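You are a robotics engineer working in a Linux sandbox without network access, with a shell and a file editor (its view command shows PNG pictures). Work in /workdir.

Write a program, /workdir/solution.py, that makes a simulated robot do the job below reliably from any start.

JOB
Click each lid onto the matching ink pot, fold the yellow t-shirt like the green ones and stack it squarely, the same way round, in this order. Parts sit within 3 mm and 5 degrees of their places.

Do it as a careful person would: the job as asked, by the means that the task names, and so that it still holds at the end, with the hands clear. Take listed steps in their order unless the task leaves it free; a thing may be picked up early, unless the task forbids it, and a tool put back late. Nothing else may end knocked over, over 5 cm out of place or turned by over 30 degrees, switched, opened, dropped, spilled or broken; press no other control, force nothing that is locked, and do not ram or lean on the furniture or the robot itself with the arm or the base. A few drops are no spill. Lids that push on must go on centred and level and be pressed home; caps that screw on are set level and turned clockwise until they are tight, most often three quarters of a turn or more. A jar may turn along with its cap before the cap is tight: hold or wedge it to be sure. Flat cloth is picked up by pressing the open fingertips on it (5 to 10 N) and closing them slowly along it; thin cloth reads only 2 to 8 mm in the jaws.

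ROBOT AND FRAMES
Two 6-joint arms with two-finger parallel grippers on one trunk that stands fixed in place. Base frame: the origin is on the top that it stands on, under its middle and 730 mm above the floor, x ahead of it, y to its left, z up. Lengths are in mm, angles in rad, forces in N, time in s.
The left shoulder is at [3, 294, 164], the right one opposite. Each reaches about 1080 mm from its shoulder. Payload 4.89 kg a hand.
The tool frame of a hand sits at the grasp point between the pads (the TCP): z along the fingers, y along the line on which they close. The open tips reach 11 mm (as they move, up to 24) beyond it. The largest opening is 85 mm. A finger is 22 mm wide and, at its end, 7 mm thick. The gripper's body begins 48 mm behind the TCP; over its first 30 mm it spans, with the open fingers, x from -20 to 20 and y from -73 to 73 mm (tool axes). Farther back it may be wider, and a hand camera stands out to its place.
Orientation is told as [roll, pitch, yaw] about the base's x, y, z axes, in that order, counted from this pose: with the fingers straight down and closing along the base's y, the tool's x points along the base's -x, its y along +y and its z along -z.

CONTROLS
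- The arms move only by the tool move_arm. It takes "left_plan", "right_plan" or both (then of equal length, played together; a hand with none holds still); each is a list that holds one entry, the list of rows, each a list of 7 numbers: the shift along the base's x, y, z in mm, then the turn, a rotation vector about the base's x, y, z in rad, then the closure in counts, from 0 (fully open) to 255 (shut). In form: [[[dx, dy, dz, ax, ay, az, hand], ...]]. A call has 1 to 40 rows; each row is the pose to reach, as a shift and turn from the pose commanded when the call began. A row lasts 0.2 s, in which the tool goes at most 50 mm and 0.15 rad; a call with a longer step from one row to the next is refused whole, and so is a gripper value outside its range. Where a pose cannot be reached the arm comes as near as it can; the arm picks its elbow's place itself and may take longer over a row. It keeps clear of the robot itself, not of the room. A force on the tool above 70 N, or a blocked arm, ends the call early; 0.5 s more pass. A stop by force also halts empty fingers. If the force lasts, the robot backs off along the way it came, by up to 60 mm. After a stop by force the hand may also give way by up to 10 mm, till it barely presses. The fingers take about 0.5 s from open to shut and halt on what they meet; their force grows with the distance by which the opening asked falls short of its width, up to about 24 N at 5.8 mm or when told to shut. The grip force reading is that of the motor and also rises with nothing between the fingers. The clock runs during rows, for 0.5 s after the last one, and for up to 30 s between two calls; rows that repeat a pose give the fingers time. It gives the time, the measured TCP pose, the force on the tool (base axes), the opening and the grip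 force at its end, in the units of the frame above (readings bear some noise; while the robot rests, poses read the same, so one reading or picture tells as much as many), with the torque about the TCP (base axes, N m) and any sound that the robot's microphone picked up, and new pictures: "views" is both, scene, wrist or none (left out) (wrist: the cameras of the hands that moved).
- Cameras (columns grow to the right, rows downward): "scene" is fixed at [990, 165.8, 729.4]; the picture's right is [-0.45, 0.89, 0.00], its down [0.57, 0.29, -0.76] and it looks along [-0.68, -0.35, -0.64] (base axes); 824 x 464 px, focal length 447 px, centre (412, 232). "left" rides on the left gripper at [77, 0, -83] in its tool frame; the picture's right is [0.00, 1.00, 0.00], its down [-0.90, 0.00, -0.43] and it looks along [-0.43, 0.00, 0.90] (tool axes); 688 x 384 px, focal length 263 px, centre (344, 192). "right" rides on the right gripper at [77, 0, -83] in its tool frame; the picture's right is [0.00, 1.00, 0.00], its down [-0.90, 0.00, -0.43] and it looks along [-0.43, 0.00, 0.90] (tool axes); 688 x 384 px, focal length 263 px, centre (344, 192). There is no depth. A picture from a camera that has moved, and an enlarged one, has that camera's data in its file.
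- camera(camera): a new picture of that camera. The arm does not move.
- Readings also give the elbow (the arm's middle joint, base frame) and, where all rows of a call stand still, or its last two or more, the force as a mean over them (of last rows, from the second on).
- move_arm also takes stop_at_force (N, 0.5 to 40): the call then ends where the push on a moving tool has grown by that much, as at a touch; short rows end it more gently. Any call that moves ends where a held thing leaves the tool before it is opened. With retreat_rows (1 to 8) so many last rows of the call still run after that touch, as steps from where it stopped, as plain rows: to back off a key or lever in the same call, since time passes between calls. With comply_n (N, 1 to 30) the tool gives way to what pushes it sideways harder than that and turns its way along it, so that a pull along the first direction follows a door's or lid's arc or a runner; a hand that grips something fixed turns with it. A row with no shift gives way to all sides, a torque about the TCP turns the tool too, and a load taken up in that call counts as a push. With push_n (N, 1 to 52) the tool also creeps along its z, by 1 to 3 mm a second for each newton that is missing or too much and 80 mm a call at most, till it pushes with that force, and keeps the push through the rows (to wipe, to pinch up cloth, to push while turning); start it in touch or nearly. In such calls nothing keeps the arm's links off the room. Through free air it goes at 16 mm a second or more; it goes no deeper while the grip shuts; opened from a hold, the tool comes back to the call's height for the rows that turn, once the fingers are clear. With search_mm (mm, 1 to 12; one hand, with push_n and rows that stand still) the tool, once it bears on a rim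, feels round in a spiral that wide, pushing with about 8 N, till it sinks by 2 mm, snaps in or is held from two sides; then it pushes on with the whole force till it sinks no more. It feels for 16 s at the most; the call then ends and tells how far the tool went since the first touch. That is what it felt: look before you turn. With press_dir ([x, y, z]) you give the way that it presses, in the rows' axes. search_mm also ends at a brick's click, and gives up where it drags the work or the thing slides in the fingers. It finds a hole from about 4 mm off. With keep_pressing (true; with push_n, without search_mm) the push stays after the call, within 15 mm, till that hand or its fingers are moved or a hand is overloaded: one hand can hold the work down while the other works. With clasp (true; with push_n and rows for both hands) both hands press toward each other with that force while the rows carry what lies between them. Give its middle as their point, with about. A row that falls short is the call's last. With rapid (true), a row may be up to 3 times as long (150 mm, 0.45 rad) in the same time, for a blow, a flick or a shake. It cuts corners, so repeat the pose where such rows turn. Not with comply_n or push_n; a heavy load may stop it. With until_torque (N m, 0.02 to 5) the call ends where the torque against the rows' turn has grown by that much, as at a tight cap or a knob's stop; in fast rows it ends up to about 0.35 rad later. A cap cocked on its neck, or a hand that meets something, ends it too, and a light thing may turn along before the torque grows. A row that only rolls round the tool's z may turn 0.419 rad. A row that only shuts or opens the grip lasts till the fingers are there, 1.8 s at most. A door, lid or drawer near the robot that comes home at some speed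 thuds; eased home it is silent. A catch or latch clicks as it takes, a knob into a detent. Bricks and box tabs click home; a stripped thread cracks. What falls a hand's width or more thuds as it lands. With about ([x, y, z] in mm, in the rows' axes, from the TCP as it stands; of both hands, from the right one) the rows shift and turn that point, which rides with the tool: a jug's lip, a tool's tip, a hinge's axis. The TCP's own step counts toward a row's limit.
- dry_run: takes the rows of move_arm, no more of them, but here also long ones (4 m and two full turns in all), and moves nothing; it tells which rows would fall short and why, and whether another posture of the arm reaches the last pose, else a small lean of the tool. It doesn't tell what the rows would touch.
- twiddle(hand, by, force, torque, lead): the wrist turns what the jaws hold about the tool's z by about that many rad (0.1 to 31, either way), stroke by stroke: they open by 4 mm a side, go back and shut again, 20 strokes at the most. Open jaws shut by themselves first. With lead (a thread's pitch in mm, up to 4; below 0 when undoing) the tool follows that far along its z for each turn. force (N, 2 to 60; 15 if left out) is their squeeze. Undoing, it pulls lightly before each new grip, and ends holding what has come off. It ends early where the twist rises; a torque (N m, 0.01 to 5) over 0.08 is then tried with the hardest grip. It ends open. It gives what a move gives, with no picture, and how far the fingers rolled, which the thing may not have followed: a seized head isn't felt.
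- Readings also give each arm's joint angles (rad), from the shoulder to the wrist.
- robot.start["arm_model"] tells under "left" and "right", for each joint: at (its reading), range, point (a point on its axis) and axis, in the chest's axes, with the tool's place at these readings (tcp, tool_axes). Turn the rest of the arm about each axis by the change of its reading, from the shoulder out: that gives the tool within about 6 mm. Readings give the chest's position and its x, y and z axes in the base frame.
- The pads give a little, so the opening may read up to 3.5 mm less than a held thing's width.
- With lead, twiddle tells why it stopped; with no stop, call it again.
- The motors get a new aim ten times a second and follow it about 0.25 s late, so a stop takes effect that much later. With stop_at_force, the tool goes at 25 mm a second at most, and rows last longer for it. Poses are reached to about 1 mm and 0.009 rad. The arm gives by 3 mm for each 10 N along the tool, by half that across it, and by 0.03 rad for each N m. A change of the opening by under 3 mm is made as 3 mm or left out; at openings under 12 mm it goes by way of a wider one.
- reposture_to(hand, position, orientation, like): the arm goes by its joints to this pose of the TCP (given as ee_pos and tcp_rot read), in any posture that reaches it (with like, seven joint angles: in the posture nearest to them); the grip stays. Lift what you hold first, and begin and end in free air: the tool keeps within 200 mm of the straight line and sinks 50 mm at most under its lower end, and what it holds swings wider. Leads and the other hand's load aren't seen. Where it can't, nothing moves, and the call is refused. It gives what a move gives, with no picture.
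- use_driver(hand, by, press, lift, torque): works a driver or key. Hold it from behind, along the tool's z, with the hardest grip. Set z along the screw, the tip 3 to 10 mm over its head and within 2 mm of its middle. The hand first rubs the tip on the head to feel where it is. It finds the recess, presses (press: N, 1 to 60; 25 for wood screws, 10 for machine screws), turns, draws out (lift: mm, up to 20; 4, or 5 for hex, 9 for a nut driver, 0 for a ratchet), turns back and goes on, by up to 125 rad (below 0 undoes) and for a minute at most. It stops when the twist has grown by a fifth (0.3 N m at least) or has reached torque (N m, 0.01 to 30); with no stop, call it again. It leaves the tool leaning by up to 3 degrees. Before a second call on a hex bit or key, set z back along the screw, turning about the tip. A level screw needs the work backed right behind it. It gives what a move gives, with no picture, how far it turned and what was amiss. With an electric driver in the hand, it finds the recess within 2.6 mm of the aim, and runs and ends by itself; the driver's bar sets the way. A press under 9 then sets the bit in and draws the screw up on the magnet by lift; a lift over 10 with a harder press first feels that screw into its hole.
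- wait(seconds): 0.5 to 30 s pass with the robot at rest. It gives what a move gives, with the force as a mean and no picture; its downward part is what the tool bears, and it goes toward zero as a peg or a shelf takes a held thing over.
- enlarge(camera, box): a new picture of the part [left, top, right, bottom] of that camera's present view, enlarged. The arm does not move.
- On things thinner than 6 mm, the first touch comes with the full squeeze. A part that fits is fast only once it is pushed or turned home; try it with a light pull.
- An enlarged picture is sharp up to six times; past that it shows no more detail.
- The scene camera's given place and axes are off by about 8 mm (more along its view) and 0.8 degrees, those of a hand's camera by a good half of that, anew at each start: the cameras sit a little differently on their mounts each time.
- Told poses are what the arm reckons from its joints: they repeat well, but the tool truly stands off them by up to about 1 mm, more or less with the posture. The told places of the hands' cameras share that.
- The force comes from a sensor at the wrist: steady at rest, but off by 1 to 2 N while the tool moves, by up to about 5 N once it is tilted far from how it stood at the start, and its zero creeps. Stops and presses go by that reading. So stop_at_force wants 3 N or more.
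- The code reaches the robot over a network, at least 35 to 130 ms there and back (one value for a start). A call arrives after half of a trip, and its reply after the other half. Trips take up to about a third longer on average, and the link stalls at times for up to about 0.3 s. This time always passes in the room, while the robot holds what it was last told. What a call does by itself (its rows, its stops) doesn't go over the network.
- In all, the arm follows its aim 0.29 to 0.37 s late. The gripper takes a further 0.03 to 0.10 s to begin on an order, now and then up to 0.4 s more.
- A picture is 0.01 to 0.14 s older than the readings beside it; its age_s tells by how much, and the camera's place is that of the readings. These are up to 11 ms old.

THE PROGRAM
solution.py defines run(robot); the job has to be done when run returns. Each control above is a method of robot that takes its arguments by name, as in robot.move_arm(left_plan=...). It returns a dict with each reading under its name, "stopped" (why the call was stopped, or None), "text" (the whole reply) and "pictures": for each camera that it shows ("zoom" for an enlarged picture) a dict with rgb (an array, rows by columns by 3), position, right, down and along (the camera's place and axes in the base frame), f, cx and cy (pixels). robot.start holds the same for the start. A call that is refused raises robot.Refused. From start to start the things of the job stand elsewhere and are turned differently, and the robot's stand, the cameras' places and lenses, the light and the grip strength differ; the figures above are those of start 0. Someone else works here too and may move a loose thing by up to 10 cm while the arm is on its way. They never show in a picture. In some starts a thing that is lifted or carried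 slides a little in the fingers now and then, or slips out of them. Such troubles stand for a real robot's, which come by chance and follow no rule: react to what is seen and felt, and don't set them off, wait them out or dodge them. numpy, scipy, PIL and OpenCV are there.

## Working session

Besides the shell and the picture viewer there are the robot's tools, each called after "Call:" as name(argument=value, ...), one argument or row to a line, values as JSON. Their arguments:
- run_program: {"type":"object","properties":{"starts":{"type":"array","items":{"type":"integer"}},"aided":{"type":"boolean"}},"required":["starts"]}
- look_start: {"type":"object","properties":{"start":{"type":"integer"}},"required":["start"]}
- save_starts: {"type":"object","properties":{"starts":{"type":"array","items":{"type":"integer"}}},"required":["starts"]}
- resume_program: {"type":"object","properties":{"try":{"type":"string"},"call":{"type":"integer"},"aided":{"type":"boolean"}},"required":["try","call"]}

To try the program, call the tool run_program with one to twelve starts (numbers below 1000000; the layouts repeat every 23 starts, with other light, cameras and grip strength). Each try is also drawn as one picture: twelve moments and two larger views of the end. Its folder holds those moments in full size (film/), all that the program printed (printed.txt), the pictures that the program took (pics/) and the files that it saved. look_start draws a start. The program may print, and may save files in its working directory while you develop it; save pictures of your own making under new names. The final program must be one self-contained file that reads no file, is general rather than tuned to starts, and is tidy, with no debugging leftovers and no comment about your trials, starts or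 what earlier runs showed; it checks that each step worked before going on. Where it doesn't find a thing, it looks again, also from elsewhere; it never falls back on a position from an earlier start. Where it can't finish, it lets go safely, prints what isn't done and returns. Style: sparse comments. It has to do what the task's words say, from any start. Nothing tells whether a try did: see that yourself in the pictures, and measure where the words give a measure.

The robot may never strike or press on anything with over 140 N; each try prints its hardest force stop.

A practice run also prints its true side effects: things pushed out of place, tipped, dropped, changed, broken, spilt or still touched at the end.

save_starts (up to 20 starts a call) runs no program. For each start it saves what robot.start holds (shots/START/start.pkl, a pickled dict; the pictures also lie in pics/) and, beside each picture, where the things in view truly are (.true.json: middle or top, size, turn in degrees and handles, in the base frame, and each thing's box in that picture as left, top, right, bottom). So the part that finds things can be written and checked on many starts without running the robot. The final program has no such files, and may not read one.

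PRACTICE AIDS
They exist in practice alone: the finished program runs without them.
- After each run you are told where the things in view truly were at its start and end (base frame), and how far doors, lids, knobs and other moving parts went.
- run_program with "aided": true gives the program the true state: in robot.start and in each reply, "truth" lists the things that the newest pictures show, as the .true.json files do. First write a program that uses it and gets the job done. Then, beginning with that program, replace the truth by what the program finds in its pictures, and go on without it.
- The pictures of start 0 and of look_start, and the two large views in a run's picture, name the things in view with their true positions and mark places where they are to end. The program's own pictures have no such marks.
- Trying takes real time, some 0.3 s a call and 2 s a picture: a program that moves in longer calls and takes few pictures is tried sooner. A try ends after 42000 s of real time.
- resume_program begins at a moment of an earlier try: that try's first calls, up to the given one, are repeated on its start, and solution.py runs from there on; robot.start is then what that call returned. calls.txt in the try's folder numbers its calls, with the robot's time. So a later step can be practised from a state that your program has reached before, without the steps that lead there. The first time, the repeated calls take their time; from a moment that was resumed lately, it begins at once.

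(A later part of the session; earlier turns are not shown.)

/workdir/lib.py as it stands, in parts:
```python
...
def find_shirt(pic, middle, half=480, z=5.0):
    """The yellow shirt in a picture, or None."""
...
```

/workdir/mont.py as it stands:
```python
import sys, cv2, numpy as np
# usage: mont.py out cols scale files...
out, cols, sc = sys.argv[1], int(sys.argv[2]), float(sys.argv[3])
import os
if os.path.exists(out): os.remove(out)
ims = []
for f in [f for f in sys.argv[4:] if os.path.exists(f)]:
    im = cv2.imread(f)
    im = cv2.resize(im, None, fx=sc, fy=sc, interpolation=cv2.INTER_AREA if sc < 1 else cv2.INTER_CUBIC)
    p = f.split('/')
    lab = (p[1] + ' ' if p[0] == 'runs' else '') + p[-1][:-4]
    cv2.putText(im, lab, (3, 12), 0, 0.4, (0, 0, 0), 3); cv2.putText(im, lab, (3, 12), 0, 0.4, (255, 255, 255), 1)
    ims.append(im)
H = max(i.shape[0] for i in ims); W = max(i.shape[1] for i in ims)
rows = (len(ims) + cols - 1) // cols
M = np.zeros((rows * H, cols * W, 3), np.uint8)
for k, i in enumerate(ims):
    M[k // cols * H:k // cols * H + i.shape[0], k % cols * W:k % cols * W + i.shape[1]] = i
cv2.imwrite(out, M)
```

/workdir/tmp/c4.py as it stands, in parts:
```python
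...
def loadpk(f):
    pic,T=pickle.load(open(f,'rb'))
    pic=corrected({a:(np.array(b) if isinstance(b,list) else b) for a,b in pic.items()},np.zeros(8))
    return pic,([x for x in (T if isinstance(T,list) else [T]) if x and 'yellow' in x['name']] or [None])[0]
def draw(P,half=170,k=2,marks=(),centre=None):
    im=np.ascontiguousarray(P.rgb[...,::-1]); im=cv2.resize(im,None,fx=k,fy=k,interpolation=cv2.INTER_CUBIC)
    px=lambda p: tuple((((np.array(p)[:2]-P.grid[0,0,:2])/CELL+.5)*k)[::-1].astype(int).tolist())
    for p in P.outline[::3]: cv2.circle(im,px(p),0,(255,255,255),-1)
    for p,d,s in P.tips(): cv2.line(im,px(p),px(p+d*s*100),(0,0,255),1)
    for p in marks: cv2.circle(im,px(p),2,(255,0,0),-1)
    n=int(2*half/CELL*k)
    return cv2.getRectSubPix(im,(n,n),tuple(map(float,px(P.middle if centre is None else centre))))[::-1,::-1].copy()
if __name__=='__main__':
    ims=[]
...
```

Call:
run_program(
  starts=[2,9,12,17,19,4,0,3,20,5,15,8],
  aided=true,
)

```text
start 2: the program ran to its end; ended at 313 s after 106 calls; force stops 0; side effects: none; picture: runs/023_start2/film.png
truly, at the start (base frame, mm): ink pot strip middle [571.0, 111.0, 21.0], turned 107.0 degrees; green pot lid middle [486.0, 173.0, 11.0], turned 107.0 degrees; blue pot lid middle [697.0, 220.0, 11.0], turned -17.0 degrees; red pot lid middle [426.0, 154.0, 11.0], turned 107.0 degrees; purple pot lid middle [607.0, 210.0, 11.0], turned 107.0 degrees; black pot lid middle [547.0, 191.0, 11.0], turned 107.0 degrees; yellow t-shirt middle [323.0, -590.0, 33.0], its own corners (two of the hem, then the upper outer ends) [[276.0, -573.0, 1.0], [342.0, -577.0, 1.0], [409.0, -574.0, 1.0], [258.0, -628.0, 1.0]], the middle of its top edge [367.0, -587.0, 39.0], 18%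 lying open; inking mat middle [559.0, 151.0, 3.0], turned 107.0 degrees; folded green t-shirt middle [611.0, -579.0, 31.0], turned 93.0 degrees; folded green t-shirt middle [612.0, -584.0, 10.0], turned 90.0 degrees
truly, at the end (base frame, mm): ink pot strip middle [571.0, 111.0, 21.0], turned 107.0 degrees; green pot lid middle [486.0, 173.0, 11.0], turned 107.0 degrees; blue pot lid middle [697.0, 220.0, 11.0], turned -17.0 degrees; red pot lid middle [426.0, 154.0, 11.0], turned 107.0 degrees; purple pot lid middle [607.0, 210.0, 11.0], turned 107.0 degrees; black pot lid middle [547.0, 191.0, 11.0], turned 107.0 degrees; yellow t-shirt middle [586.0, -586.0, 63.0], its own corners (two of the hem, then the upper outer ends) [[581.0, -662.0, 47.0], [551.0, -536.0, 44.0], [455.0, -551.0, 23.0], [541.0, -672.0, 52.0]], the middle of its top edge [541.0, -625.0, 43.0], 26% lying open; folded green t-shirt middle [611.0, -579.0, 31.0], turned 93.0 degrees; folded green t-shirt middle [612.0, -584.0, 10.0], turned 90.0 degrees

start 9: the program ran to its end; ended at 333 s after 111 calls; force stops 0; side effects: none; picture: runs/023_start9/film.png
truly, at the start (base frame, mm): ink pot strip middle [683.0, 73.0, 21.0], turned -82.0 degrees; green pot lid middle [756.0, 159.0, 11.0], turned 53.0 degrees; blue pot lid middle [761.0, 234.0, 9.0], turned 130.0 degrees; red pot lid middle [498.0, 161.0, 11.0], turned -51.0 degrees; purple pot lid middle [670.0, 220.0, 11.0], turned -82.0 degrees; black pot lid middle [623.0, 185.0, 11.0], turned 94.0 degrees; yellow t-shirt middle [355.0, -662.0, 33.0], its own corners (two of the hem, then the upper outer ends) [[306.0, -651.0, 1.0], [371.0, -647.0, 1.0], [437.0, -636.0, 1.0], [295.0, -707.0, 1.0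]], the middle of its top edge [397.0, -654.0, 39.0], 18% lying open; inking mat middle [626.0, 143.0, 3.0], turned 94.0 degrees
truly, at the end (base frame, mm): ink pot strip middle [683.0, 73.0, 21.0], turned -82.0 degrees; green pot lid middle [756.0, 159.0, 11.0], turned 53.0 degrees; blue pot lid middle [761.0, 234.0, 9.0], turned 130.0 degrees; red pot lid middle [498.0, 161.0, 11.0], turned -51.0 degrees; purple pot lid middle [670.0, 220.0, 11.0], turned -82.0 degrees; black pot lid middle [623.0, 185.0, 11.0], turned 94.0 degrees; yellow t-shirt middle [564.0, -559.0, 37.0], its own corners (two of the hem, then the upper outer ends) [[525.0, -677.0, 5.0], [791.0, -637.0, 48.0], [517.0, -600.0, 18.0], [451.0, -470.0, 25.0]], the middle of its top edge [460.0, -419.0, 11.0], 39% lying open; folded green t-shirt middle [671.0, -594.0, 31.0], turned 95.0 degrees; folded green t-shirt middle [671.0, -599.0, 10.0], turned 92.0 degrees

start 12: the program ran to its end; ended at 328 s after 117 calls; force stops 0; side effects: none; picture: runs/023_start12/film.png
truly, at the start (base frame, mm): ink pot strip middle [515.0, 108.0, 21.0], turned 90.0 degrees; green pot lid middle [450.0, 218.0, 11.0], turned -4.0 degrees; blue pot lid middle [671.0, 235.0, 8.0], turned 46.0 degrees; red pot lid middle [354.0, 183.0, 10.0], turned 52.0 degrees; purple pot lid middle [578.0, 192.0, 11.0], turned 90.0 degrees; black pot lid middle [508.0, 172.0, 11.0], turned -178.0 degrees; yellow t-shirt middle [248.0, -655.0, 33.0], its own corners (two of the hem, then the upper outer ends) [[202.0, -638.0, 1.0], [267.0, -643.0, 1.0], [334.0, -640.0, 1.0], [183.0, -691.0, 1.0]], the middle of its top edge [292.0, -653.0, 39.0], 18% lying open; inking mat middle [515.0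, 150.0, 3.0], turned 90.0 degrees; folded green t-shirt middle [569.0, -590.0, 31.0], turned 93.0 degrees; folded green t-shirt middle [569.0, -594.0, 10.0], turned 91.0 degrees
truly, at the end (base frame, mm): ink pot strip middle [515.0, 108.0, 21.0], turned 90.0 degrees; green pot lid middle [450.0, 218.0, 11.0], turned -4.0 degrees; blue pot lid middle [671.0, 235.0, 8.0], turned 46.0 degrees; red pot lid middle [354.0, 183.0, 10.0], turned 52.0 degrees; purple pot lid middle [578.0, 192.0, 11.0], turned 90.0 degrees; black pot lid middle [508.0, 172.0, 11.0], turned -178.0 degrees; yellow t-shirt middle [547.0, -583.0, 45.0], its own corners (two of the hem, then the upper outer ends) [[713.0, -666.0, 2.0], [624.0, -575.0, 58.0], [454.0, -564.0, 1.0], [463.0, -668.0, 44.0]], the middle of its top edge [443.0, -597.0, 2.0], 37% lying open; folded green t-shirt middle [569.0, -590.0, 31.0], turned 93.0 degrees; folded green t-shirt middle [569.0, -594.0, 10.0], turned 91.0 degrees

start 17: the program ran to its end; ended at 273 s after 96 calls; force stops 0; side effects: none; picture: runs/023_start17/film.png
truly, at the start (base frame, mm): ink pot strip middle [608.0, 71.0, 21.0], turned 74.0 degrees; green pot lid middle [576.0, 208.0, 10.0], turned 67.0 degrees; blue pot lid middle [753.0, 117.0, 11.0], turned 74.0 degrees; red pot lid middle [515.0, 224.0, 10.0], turned 174.0 degrees; purple pot lid middle [692.0, 134.0, 11.0], turned 74.0 degrees; black pot lid middle [641.0, 187.0, 10.0], turned -6.0 degrees; yellow t-shirt middle [347.0, -614.0, 33.0], its own corners (two of the hem, then the upper outer ends) [[298.0, -603.0, 1.0], [363.0, -599.0, 1.0], [430.0, -588.0, 1.0], [287.0, -659.0, 1.0]], the middle of its top edge [389.0, -606.0,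 40.0], 18% lying open; inking mat middle [620.0, 112.0, 3.0], turned 74.0 degrees; folded green t-shirt middle [663.0, -640.0, 31.0], turned 89.0 degrees; folded green t-shirt middle [664.0, -641.0, 10.0], turned 86.0 degrees
truly, at the end (base frame, mm): ink pot strip middle [608.0, 71.0, 21.0], turned 74.0 degrees; green pot lid middle [576.0, 208.0, 10.0], turned 67.0 degrees; blue pot lid middle [753.0, 117.0, 11.0], turned 74.0 degrees; red pot lid middle [515.0, 224.0, 10.0], turned 174.0 degrees; purple pot lid middle [692.0, 134.0, 11.0], turned 74.0 degrees; black pot lid middle [641.0, 187.0, 10.0], turned -6.0 degrees; yellow t-shirt middle [430.0, -197.0, 13.0], its own corners (two of the hem, then the upper outer ends) [[340.0, -210.0, 25.0], [396.0, -283.0, 36.0], [368.0, -214.0, 14.0], [413.0, -224.0, 15.0]], the middle of its top edge [298.0, -207.0, 3.0], 32% lying open; folded green t-shirt middle [663.0, -640.0, 31.0], turned 89.0 degrees; folded green t-shirt middle [664.0, -641.0, 10.0], turned 86.0 degrees

start 19: the program crashed; ended at 290 s after 102 calls; force stops 0; side effects: none; picture: runs/023_start19/film.png
truly, at the start (base frame, mm): ink pot strip middle [393.0, 76.0, 21.0], turned -80.0 degrees; green pot lid middle [488.0, 225.0, 9.0], turned -116.0 degrees; blue pot lid middle [672.0, 122.0, 10.0], turned 66.0 degrees; red pot lid middle [352.0, 210.0, 9.0], turned 179.0 degrees; purple pot lid middle [607.0, 94.0, 11.0], turned 56.0 degrees; black pot lid middle [667.0, 209.0, 9.0], turned -73.0 degrees; yellow t-shirt middle [273.0, -591.0, 33.0], its own corners (two of the hem, then the upper outer ends) [[229.0, -567.0, 1.0], [293.0, -581.0, 1.0], [360.0, -588.0, 1.0], [203.0, -618.0, 1.0]],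 the middle of its top edge [316.0, -595.0, 39.0], 18% lying open; folded green t-shirt middle [559.0, -629.0, 31.0], turned 95.0 degrees; folded green t-shirt middle [559.0, -635.0, 10.0], turned 92.0 degrees; inking mat middle [510.0, 139.0, 3.0], turned 87.0 degrees
truly, at the end (base frame, mm): ink pot strip middle [393.0, 76.0, 21.0], turned -80.0 degrees; green pot lid middle [488.0, 225.0, 9.0], turned -116.0 degrees; blue pot lid middle [672.0, 122.0, 10.0], turned 66.0 degrees; red pot lid middle [352.0, 210.0, 9.0], turned 179.0 degrees; purple pot lid middle [607.0, 94.0, 11.0], turned 56.0 degrees; black pot lid middle [667.0, 209.0, 9.0], turned -73.0 degrees; yellow t-shirt middle [635.0, -234.0, 12.0], its own corners (two of the hem, then the upper outer ends) [[463.0, -210.0, 2.0], [639.0, -442.0, 7.0], [672.0, -456.0, 2.0], [682.0, 19.0, 12.0]], the middle of its top edge [677.0, -221.0, 2.0], 49% lying open; inking mat middle [510.0, 139.0, 3.0], turned 87.0 degrees; folded green t-shirt middle [559.0, -629.0, 31.0], turned 95.0 degrees; folded green t-shirt middle [559.0, -635.0, 10.0], turned 92.0 degrees
Traceback (most recent call last):
  File "solution.py", line 1790, in run
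    S.stack(S.fold(S.spread()))
                   ~~~~~~~~^^
  File "solution.py", line 1612, in spread
    raise Unfinished("the shirt could not be spread out")
<run_path>.Unfinished: the shirt could not be spread out

start 4: the program ran to its end; ended at 318 s after 114 calls; force stops 0; side effects: none; picture: runs/023_start4/film.png
truly, at the start (base frame, mm): ink pot strip middle [607.0, 89.0, 21.0], turned 90.0 degrees; green pot lid middle [546.0, 150.0, 11.0], turned 177.0 degrees; blue pot lid middle [763.0, 192.0, 10.0], turned -157.0 degrees; red pot lid middle [488.0, 190.0, 11.0], turned 165.0 degrees; purple pot lid middle [662.0, 162.0, 11.0], turned -152.0 degrees; black pot lid middle [606.0, 173.0, 11.0], turned 90.0 degrees; yellow t-shirt middle [362.0, -603.0, 33.0], its own corners (two of the hem, then the upper outer ends) [[317.0, -581.0, 1.0], [382.0, -592.0, 1.0], [449.0, -597.0, 1.0], [293.0, -633.0, 1.0]], the middle of its top edge [406.0, -605.0, 39.0], 18% lying open; inking mat middle [607.0, 131.0, 3.0], turned 90.0 degrees; folded green t-shirt middle [671.0, -627.0, 31.0], turned 94.0 degrees; folded green t-shirt middle [670.0, -633.0, 10.0], turned 91.0 degrees
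truly, at the end (base frame, mm): ink pot strip middle [607.0, 89.0, 21.0], turned 90.0 degrees; green pot lid middle [546.0, 150.0, 11.0], turned 177.0 degrees; blue pot lid middle [763.0, 192.0, 10.0], turned -157.0 degrees; red pot lid middle [488.0, 190.0, 11.0], turned 165.0 degrees; purple pot lid middle [662.0, 162.0, 11.0], turned -152.0 degrees; black pot lid middle [606.0, 173.0, 11.0], turned 90.0 degrees; yellow t-shirt middle [655.0, -629.0, 62.0], its own corners (two of the hem, then the upper outer ends) [[636.0, -637.0, 44.0], [662.0, -592.0, 43.0], [520.0, -610.0, 32.0], [590.0, -648.0, 47.0]], the middle of its top edge [550.0, -605.0, 49.0], 27% lying open; folded green t-shirt middle [671.0, -627.0, 31.0], turned 94.0 degrees; folded green t-shirt middle [670.0, -633.0, 10.0], turned 91.0 degrees

start 0: the program ran to its end; ended at 336 s after 110 calls; force stops 0; side effects: none; picture: runs/023_start0/film.png
truly, at the start (base frame, mm): ink pot strip middle [421.0, 100.0, 21.0], turned 91.0 degrees; green pot lid middle [356.0, 183.0, 11.0], turned 91.0 degrees; blue pot lid middle [542.0, 163.0, 11.0], turned 146.0 degrees; red pot lid middle [255.0, 172.0, 9.0], turned 127.0 degrees; purple pot lid middle [482.0, 186.0, 11.0], turned 91.0 degrees; black pot lid middle [419.0, 184.0, 11.0], turned 91.0 degrees; yellow t-shirt middle [176.0, -604.0, 33.0], its own corners (two of the hem, then the upper outer ends) [[132.0, -580.0, 1.0], [196.0, -594.0, 1.0], [263.0, -602.0, 1.0], [106.0, -630.0, 1.0]], the middle of its top edge [219.0, -609.0, 40.0], 18% lying open; folded green t-shirt middle [463.0, -613.0, 31.0], turned 87.0 degrees; folded green t-shirt middle [464.0, -613.0, 10.0], turned 84.0 degrees; inking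 mat middle [420.0, 142.0, 3.0], turned 91.0 degrees
truly, at the end (base frame, mm): ink pot strip middle [421.0, 100.0, 21.0], turned 91.0 degrees; green pot lid middle [356.0, 183.0, 11.0], turned 91.0 degrees; blue pot lid middle [542.0, 163.0, 11.0], turned 146.0 degrees; red pot lid middle [255.0, 172.0, 9.0], turned 127.0 degrees; purple pot lid middle [482.0, 186.0, 11.0], turned 91.0 degrees; black pot lid middle [419.0, 184.0, 11.0], turned 91.0 degrees; yellow t-shirt middle [368.0, -604.0, 38.0], its own corners (two of the hem, then the upper outer ends) [[517.0, -609.0, 49.0], [522.0, -585.0, 43.0], [295.0, -588.0, 1.0], [268.0, -703.0, 1.0]], the middle of its top edge [262.0, -575.0, 1.0], 38% lying open; folded green t-shirt middle [467.0, -620.0, 31.0], turned 86.0 degrees; folded green t-shirt middle [464.0, -613.0, 10.0], turned 84.0 degrees

start 3: the program crashed; ended at 280 s after 105 calls; force stops 0; side effects: none; picture: runs/023_start3/film.png
truly, at the start (base frame, mm): ink pot strip middle [255.0, 85.0, 21.0], turned -92.0 degrees; green pot lid middle [324.0, 193.0, 11.0], turned -7.0 degrees; blue pot lid middle [394.0, 186.0, 11.0], turned -46.0 degrees; red pot lid middle [262.0, 172.0, 11.0], turned -152.0 degrees; purple pot lid middle [448.0, 97.0, 11.0], turned 8.0 degrees; black pot lid middle [528.0, 94.0, 11.0], turned 163.0 degrees; yellow t-shirt middle [169.0, -639.0, 33.0], its own corners (two of the hem, then the upper outer ends) [[120.0, -630.0, 1.0], [185.0, -624.0, 1.0], [251.0, -610.0, 1.0], [110.0, -686.0, 1.0]], the middle of its top edge [211.0, -630.0, 39.0], 18% lying open; folded green t-shirt middle [481.0, -642.0, 31.0], turned 92.0 degrees; folded green t-shirt middle [482.0, -646.0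, 10.0], turned 89.0 degrees; inking mat middle [412.0, 135.0, 3.0], turned 89.0 degrees
truly, at the end (base frame, mm): ink pot strip middle [255.0, 85.0, 21.0], turned -92.0 degrees; green pot lid middle [324.0, 193.0, 11.0], turned -7.0 degrees; blue pot lid middle [394.0, 186.0, 11.0], turned -46.0 degrees; red pot lid middle [262.0, 172.0, 11.0], turned -152.0 degrees; purple pot lid middle [448.0, 97.0, 11.0], turned 8.0 degrees; black pot lid middle [528.0, 94.0, 11.0], turned 163.0 degrees; yellow t-shirt middle [552.0, -167.0, 7.0], its own corners (two of the hem, then the upper outer ends) [[380.0, -273.0, 12.0], [592.0, -440.0, 9.0], [445.0, -181.0, 25.0], [467.0, 43.0, 8.0]], the middle of its top edge [627.0, 3.0, 20.0], 55% lying open; inking mat middle [412.0, 135.0, 3.0], turned 89.0 degrees; folded green t-shirt middle [481.0, -642.0, 31.0], turned 92.0 degrees; folded green t-shirt middle [482.0, -646.0, 10.0], turned 89.0 degrees
Traceback (most recent call last):
  File "solution.py", line 1790, in run
    S.stack(S.fold(S.spread()))
                   ~~~~~~~~^^
  File "solution.py", line 1612, in spread
    raise Unfinished("the shirt could not be spread out")
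<run_path>.Unfinished: the shirt could not be spread out

start 20: the program crashed; ended at 281 s after 104 calls; force stops 0; side effects: none; picture: runs/023_start20/film.png
truly, at the start (base frame, mm): ink pot strip middle [368.0, 100.0, 21.0], turned -78.0 degrees; green pot lid middle [415.0, 198.0, 11.0], turned 77.0 degrees; blue pot lid middle [532.0, 72.0, 11.0], turned -92.0 degrees; red pot lid middle [354.0, 212.0, 11.0], turned 77.0 degrees; purple pot lid middle [538.0, 169.0, 11.0], turned 77.0 degrees; black pot lid middle [592.0, 151.0, 11.0], turned -76.0 degrees; yellow t-shirt middle [197.0, -632.0, 33.0], its own corners (two of the hem, then the upper outer ends) [[157.0, -602.0, 1.0], [218.0, -625.0, 1.0], [283.0, -642.0, 1.0], [124.0, -648.0, 1.0]], the middle of its top edge [239.0, -642.0, 40.0], 19% lying open; inking mat middle [467.0, 143.0, 3.0], turned 77.0 degrees; folded green t-shirt middle [513.0, -621.0, 31.0], turned 87.0 degrees; folded green t-shirt middle [515.0, -621.0, 10.0], turned 85.0 degrees
truly, at the end (base frame, mm): ink pot strip middle [368.0, 100.0, 21.0], turned -78.0 degrees; green pot lid middle [415.0, 198.0, 11.0], turned 77.0 degrees; blue pot lid middle [532.0, 72.0, 11.0], turned -92.0 degrees; red pot lid middle [354.0, 212.0, 11.0], turned 77.0 degrees; purple pot lid middle [538.0, 169.0, 11.0], turned 77.0 degrees; black pot lid middle [592.0, 151.0, 11.0], turned -76.0 degrees; yellow t-shirt middle [375.0, -198.0, 6.0], its own corners (two of the hem, then the upper outer ends) [[542.0, 11.0, 2.0], [629.0, -272.0, 14.0], [323.0, -383.0, 1.0], [252.0, -78.0, 1.0]], the middle of its top edge [199.0, -250.0, 2.0], 88% lying open; inking mat middle [467.0, 143.0, 3.0], turned 77.0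 degrees; folded green t-shirt middle [513.0, -621.0, 31.0], turned 87.0 degrees; folded green t-shirt middle [515.0, -621.0, 10.0], turned 85.0 degrees
Traceback (most recent call last):
  File "solution.py", line 1790, in run
    S.stack(S.fold(S.spread()))
                   ~~~~~~~~^^
  File "solution.py", line 1612, in spread
    raise Unfinished("the shirt could not be spread out")
<run_path>.Unfinished: the shirt could not be spread out

start 5: the program crashed; ended at 261 s after 103 calls; force stops 0; side effects: none; picture: runs/023_start5/film.png
truly, at the start (base frame, mm): ink pot strip middle [185.0, 65.0, 21.0], turned 101.0 degrees; green pot lid middle [116.0, 165.0, 11.0], turned 132.0 degrees; blue pot lid middle [282.0, 303.0, 11.0], turned -77.0 degrees; red pot lid middle [25.0, 129.0, 9.0], turned 70.0 degrees; purple pot lid middle [204.0, 292.0, 11.0], turned 81.0 degrees; black pot lid middle [162.0, 207.0, 11.0], turned 132.0 degrees; yellow t-shirt middle [544.0, -538.0, 33.0], its own corners (two of the hem, then the upper outer ends) [[512.0, -577.0, 1.0], [538.0, -517.0, 1.0], [558.0, -452.0, 1.0], [557.0, -612.0, 1.0]], the middle of its top edge [556.0, -496.0, 40.0], 18% lying open; folded green t-shirt middle [735.0, -296.0, 31.0], turned 135.0 degrees; folded green t-shirt middle [738.0, -296.0, 10.0], turned 132.0 degrees
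truly, at the end (base frame, mm): ink pot strip middle [185.0, 65.0, 21.0], turned 101.0 degrees; green pot lid middle [116.0, 165.0, 11.0], turned 132.0 degrees; blue pot lid middle [282.0, 303.0, 11.0], turned -77.0 degrees; red pot lid middle [25.0, 129.0, 9.0], turned 70.0 degrees; purple pot lid middle [204.0, 292.0, 11.0], turned 81.0 degrees; black pot lid middle [162.0, 207.0, 11.0], turned 132.0 degrees; yellow t-shirt middle [531.0, 21.0, 7.0], its own corners (two of the hem, then the upper outer ends) [[499.0, -70.0, 13.0], [757.0, -96.0, 15.0], [460.0, -190.0, 9.0], [400.0, 250.0, 7.0]], the middle of its top edge [371.0, 55.0, 2.0], 60% lying open; folded green t-shirt middle [735.0, -296.0, 31.0], turned 135.0 degrees; folded green t-shirt middle [738.0, -296.0, 10.0], turned 132.0 degrees; inking mat middle [190.0, 176.0, 3.0], turned 132.0 degrees
Traceback (most recent call last):
  File "solution.py", line 1790, in run
    S.stack(S.fold(S.spread()))
                   ~~~~~~~~^^
  File "solution.py", line 1612, in spread
    raise Unfinished("the shirt could not be spread out")
<run_path>.Unfinished: the shirt could not be spread out

start 15: the program crashed; ended at 298 s after 121 calls; force stops 0; side effects: none; picture: runs/023_start15/film.png
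truly, at the start (base frame, mm): ink pot strip middle [112.0, 166.0, 21.0], turned 147.0 degrees; green pot lid middle [27.0, 272.0, 11.0], turned 141.0 degrees; blue pot lid middle [205.0, 402.0, 11.0], turned 142.0 degrees; red pot lid middle [-32.0, 202.0, 9.0], turned 62.0 degrees; purple pot lid middle [212.0, 312.0, 11.0], turned 51.0 degrees; black pot lid middle [96.0, 303.0, 11.0], turned 131.0 degrees; yellow t-shirt middle [479.0, -420.0, 33.0], its own corners (two of the hem, then the upper outer ends) [[442.0, -453.0, 1.0], [477.0, -398.0, 1.0], [507.0, -338.0, 1.0], [480.0, -495.0, 1.0]], the middle of its top edge [498.0, -381.0, 39.0], 18% lying open; folded green t-shirt middle [684.0, -250.0, 31.0], turned 136.0 degrees; folded green t-shirt middle [687.0, -251.0, 10.0], turned 133.0 degrees
truly, at the end (base frame, mm): ink pot strip middle [112.0, 166.0, 21.0], turned 147.0 degrees; green pot lid middle [27.0, 272.0, 11.0], turned 141.0 degrees; blue pot lid middle [205.0, 402.0, 11.0], turned 142.0 degrees; red pot lid middle [-32.0, 202.0, 9.0], turned 62.0 degrees; purple pot lid middle [212.0, 312.0, 11.0], turned 51.0 degrees; black pot lid middle [96.0, 303.0, 11.0], turned 131.0 degrees; yellow t-shirt middle [485.0, 106.0, 6.0], its own corners (two of the hem, then the upper outer ends) [[428.0, 23.0, 14.0], [642.0, -15.0, 14.0], [429.0, -94.0, 10.0], [368.0, 295.0, 11.0]], the middle of its top edge [332.0, 148.0, 2.0], 53% lying open; folded green t-shirt middle [684.0, -250.0, 31.0], turned 136.0 degrees; folded green t-shirt middle [687.0, -251.0, 10.0], turned 133.0 degrees; inking mat middle [124.0, 271.0, 3.0], turned 131.0 degrees
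Traceback (most recent call last):
  File "solution.py", line 1790, in run
    S.stack(S.fold(S.spread()))
                   ~~~~~~~~^^
  File "solution.py", line 1612, in spread
    raise Unfinished("the shirt could not be spread out")
<run_path>.Unfinished: the shirt could not be spread out

start 8: the program ran to its end; ended at 276 s after 97 calls; force stops 0; side effects: none; picture: runs/023_start8/film.png
truly, at the start (base frame, mm): ink pot strip middle [618.0, 74.0, 21.0], turned 94.0 degrees; green pot lid middle [551.0, 194.0, 10.0], turned -86.0 degrees; blue pot lid middle [731.0, 201.0, 11.0], turned 19.0 degrees; red pot lid middle [499.0, 133.0, 11.0], turned 46.0 degrees; purple pot lid middle [685.0, 139.0, 11.0], turned -173.0 degrees; black pot lid middle [612.0, 158.0, 11.0], turned 94.0 degrees; yellow t-shirt middle [408.0, -661.0, 33.0], its own corners (two of the hem, then the upper outer ends) [[362.0, -642.0, 1.0], [427.0, -649.0, 1.0], [494.0, -649.0, 1.0], [341.0, -695.0, 1.0]], the middle of its top edge [452.0, -661.0, 39.0], 19% lying open; folded green t-shirt middle [663.0, -575.0, 31.0], turned 92.0 degrees; folded green t-shirt middle [664.0, -580.0, 10.0], turned 90.0 degrees; inking mat middle [615.0, 116.0, 3.0], turned 94.0 degrees
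truly, at the end (base frame, mm): ink pot strip middle [618.0, 74.0, 21.0], turned 94.0 degrees; green pot lid middle [551.0, 194.0, 10.0], turned -86.0 degrees; blue pot lid middle [731.0, 201.0, 11.0], turned 19.0 degrees; red pot lid middle [499.0, 133.0, 11.0], turned 46.0 degrees; purple pot lid middle [685.0, 139.0, 11.0], turned -173.0 degrees; black pot lid middle [612.0, 158.0, 11.0], turned 94.0 degrees; yellow t-shirt middle [590.0, -574.0, 46.0], its own corners (two of the hem, then the upper outer ends) [[745.0, -611.0, 43.0], [744.0, -522.0, 43.0], [524.0, -552.0, 1.0], [477.0, -643.0, 38.0]], the middle of its top edge [462.0, -610.0, 12.0], 35% lying open; folded green t-shirt middle [663.0, -575.0, 31.0], turned 92.0 degrees; folded green t-shirt middle [664.0, -580.0, 10.0], turned 90.0 degrees
```

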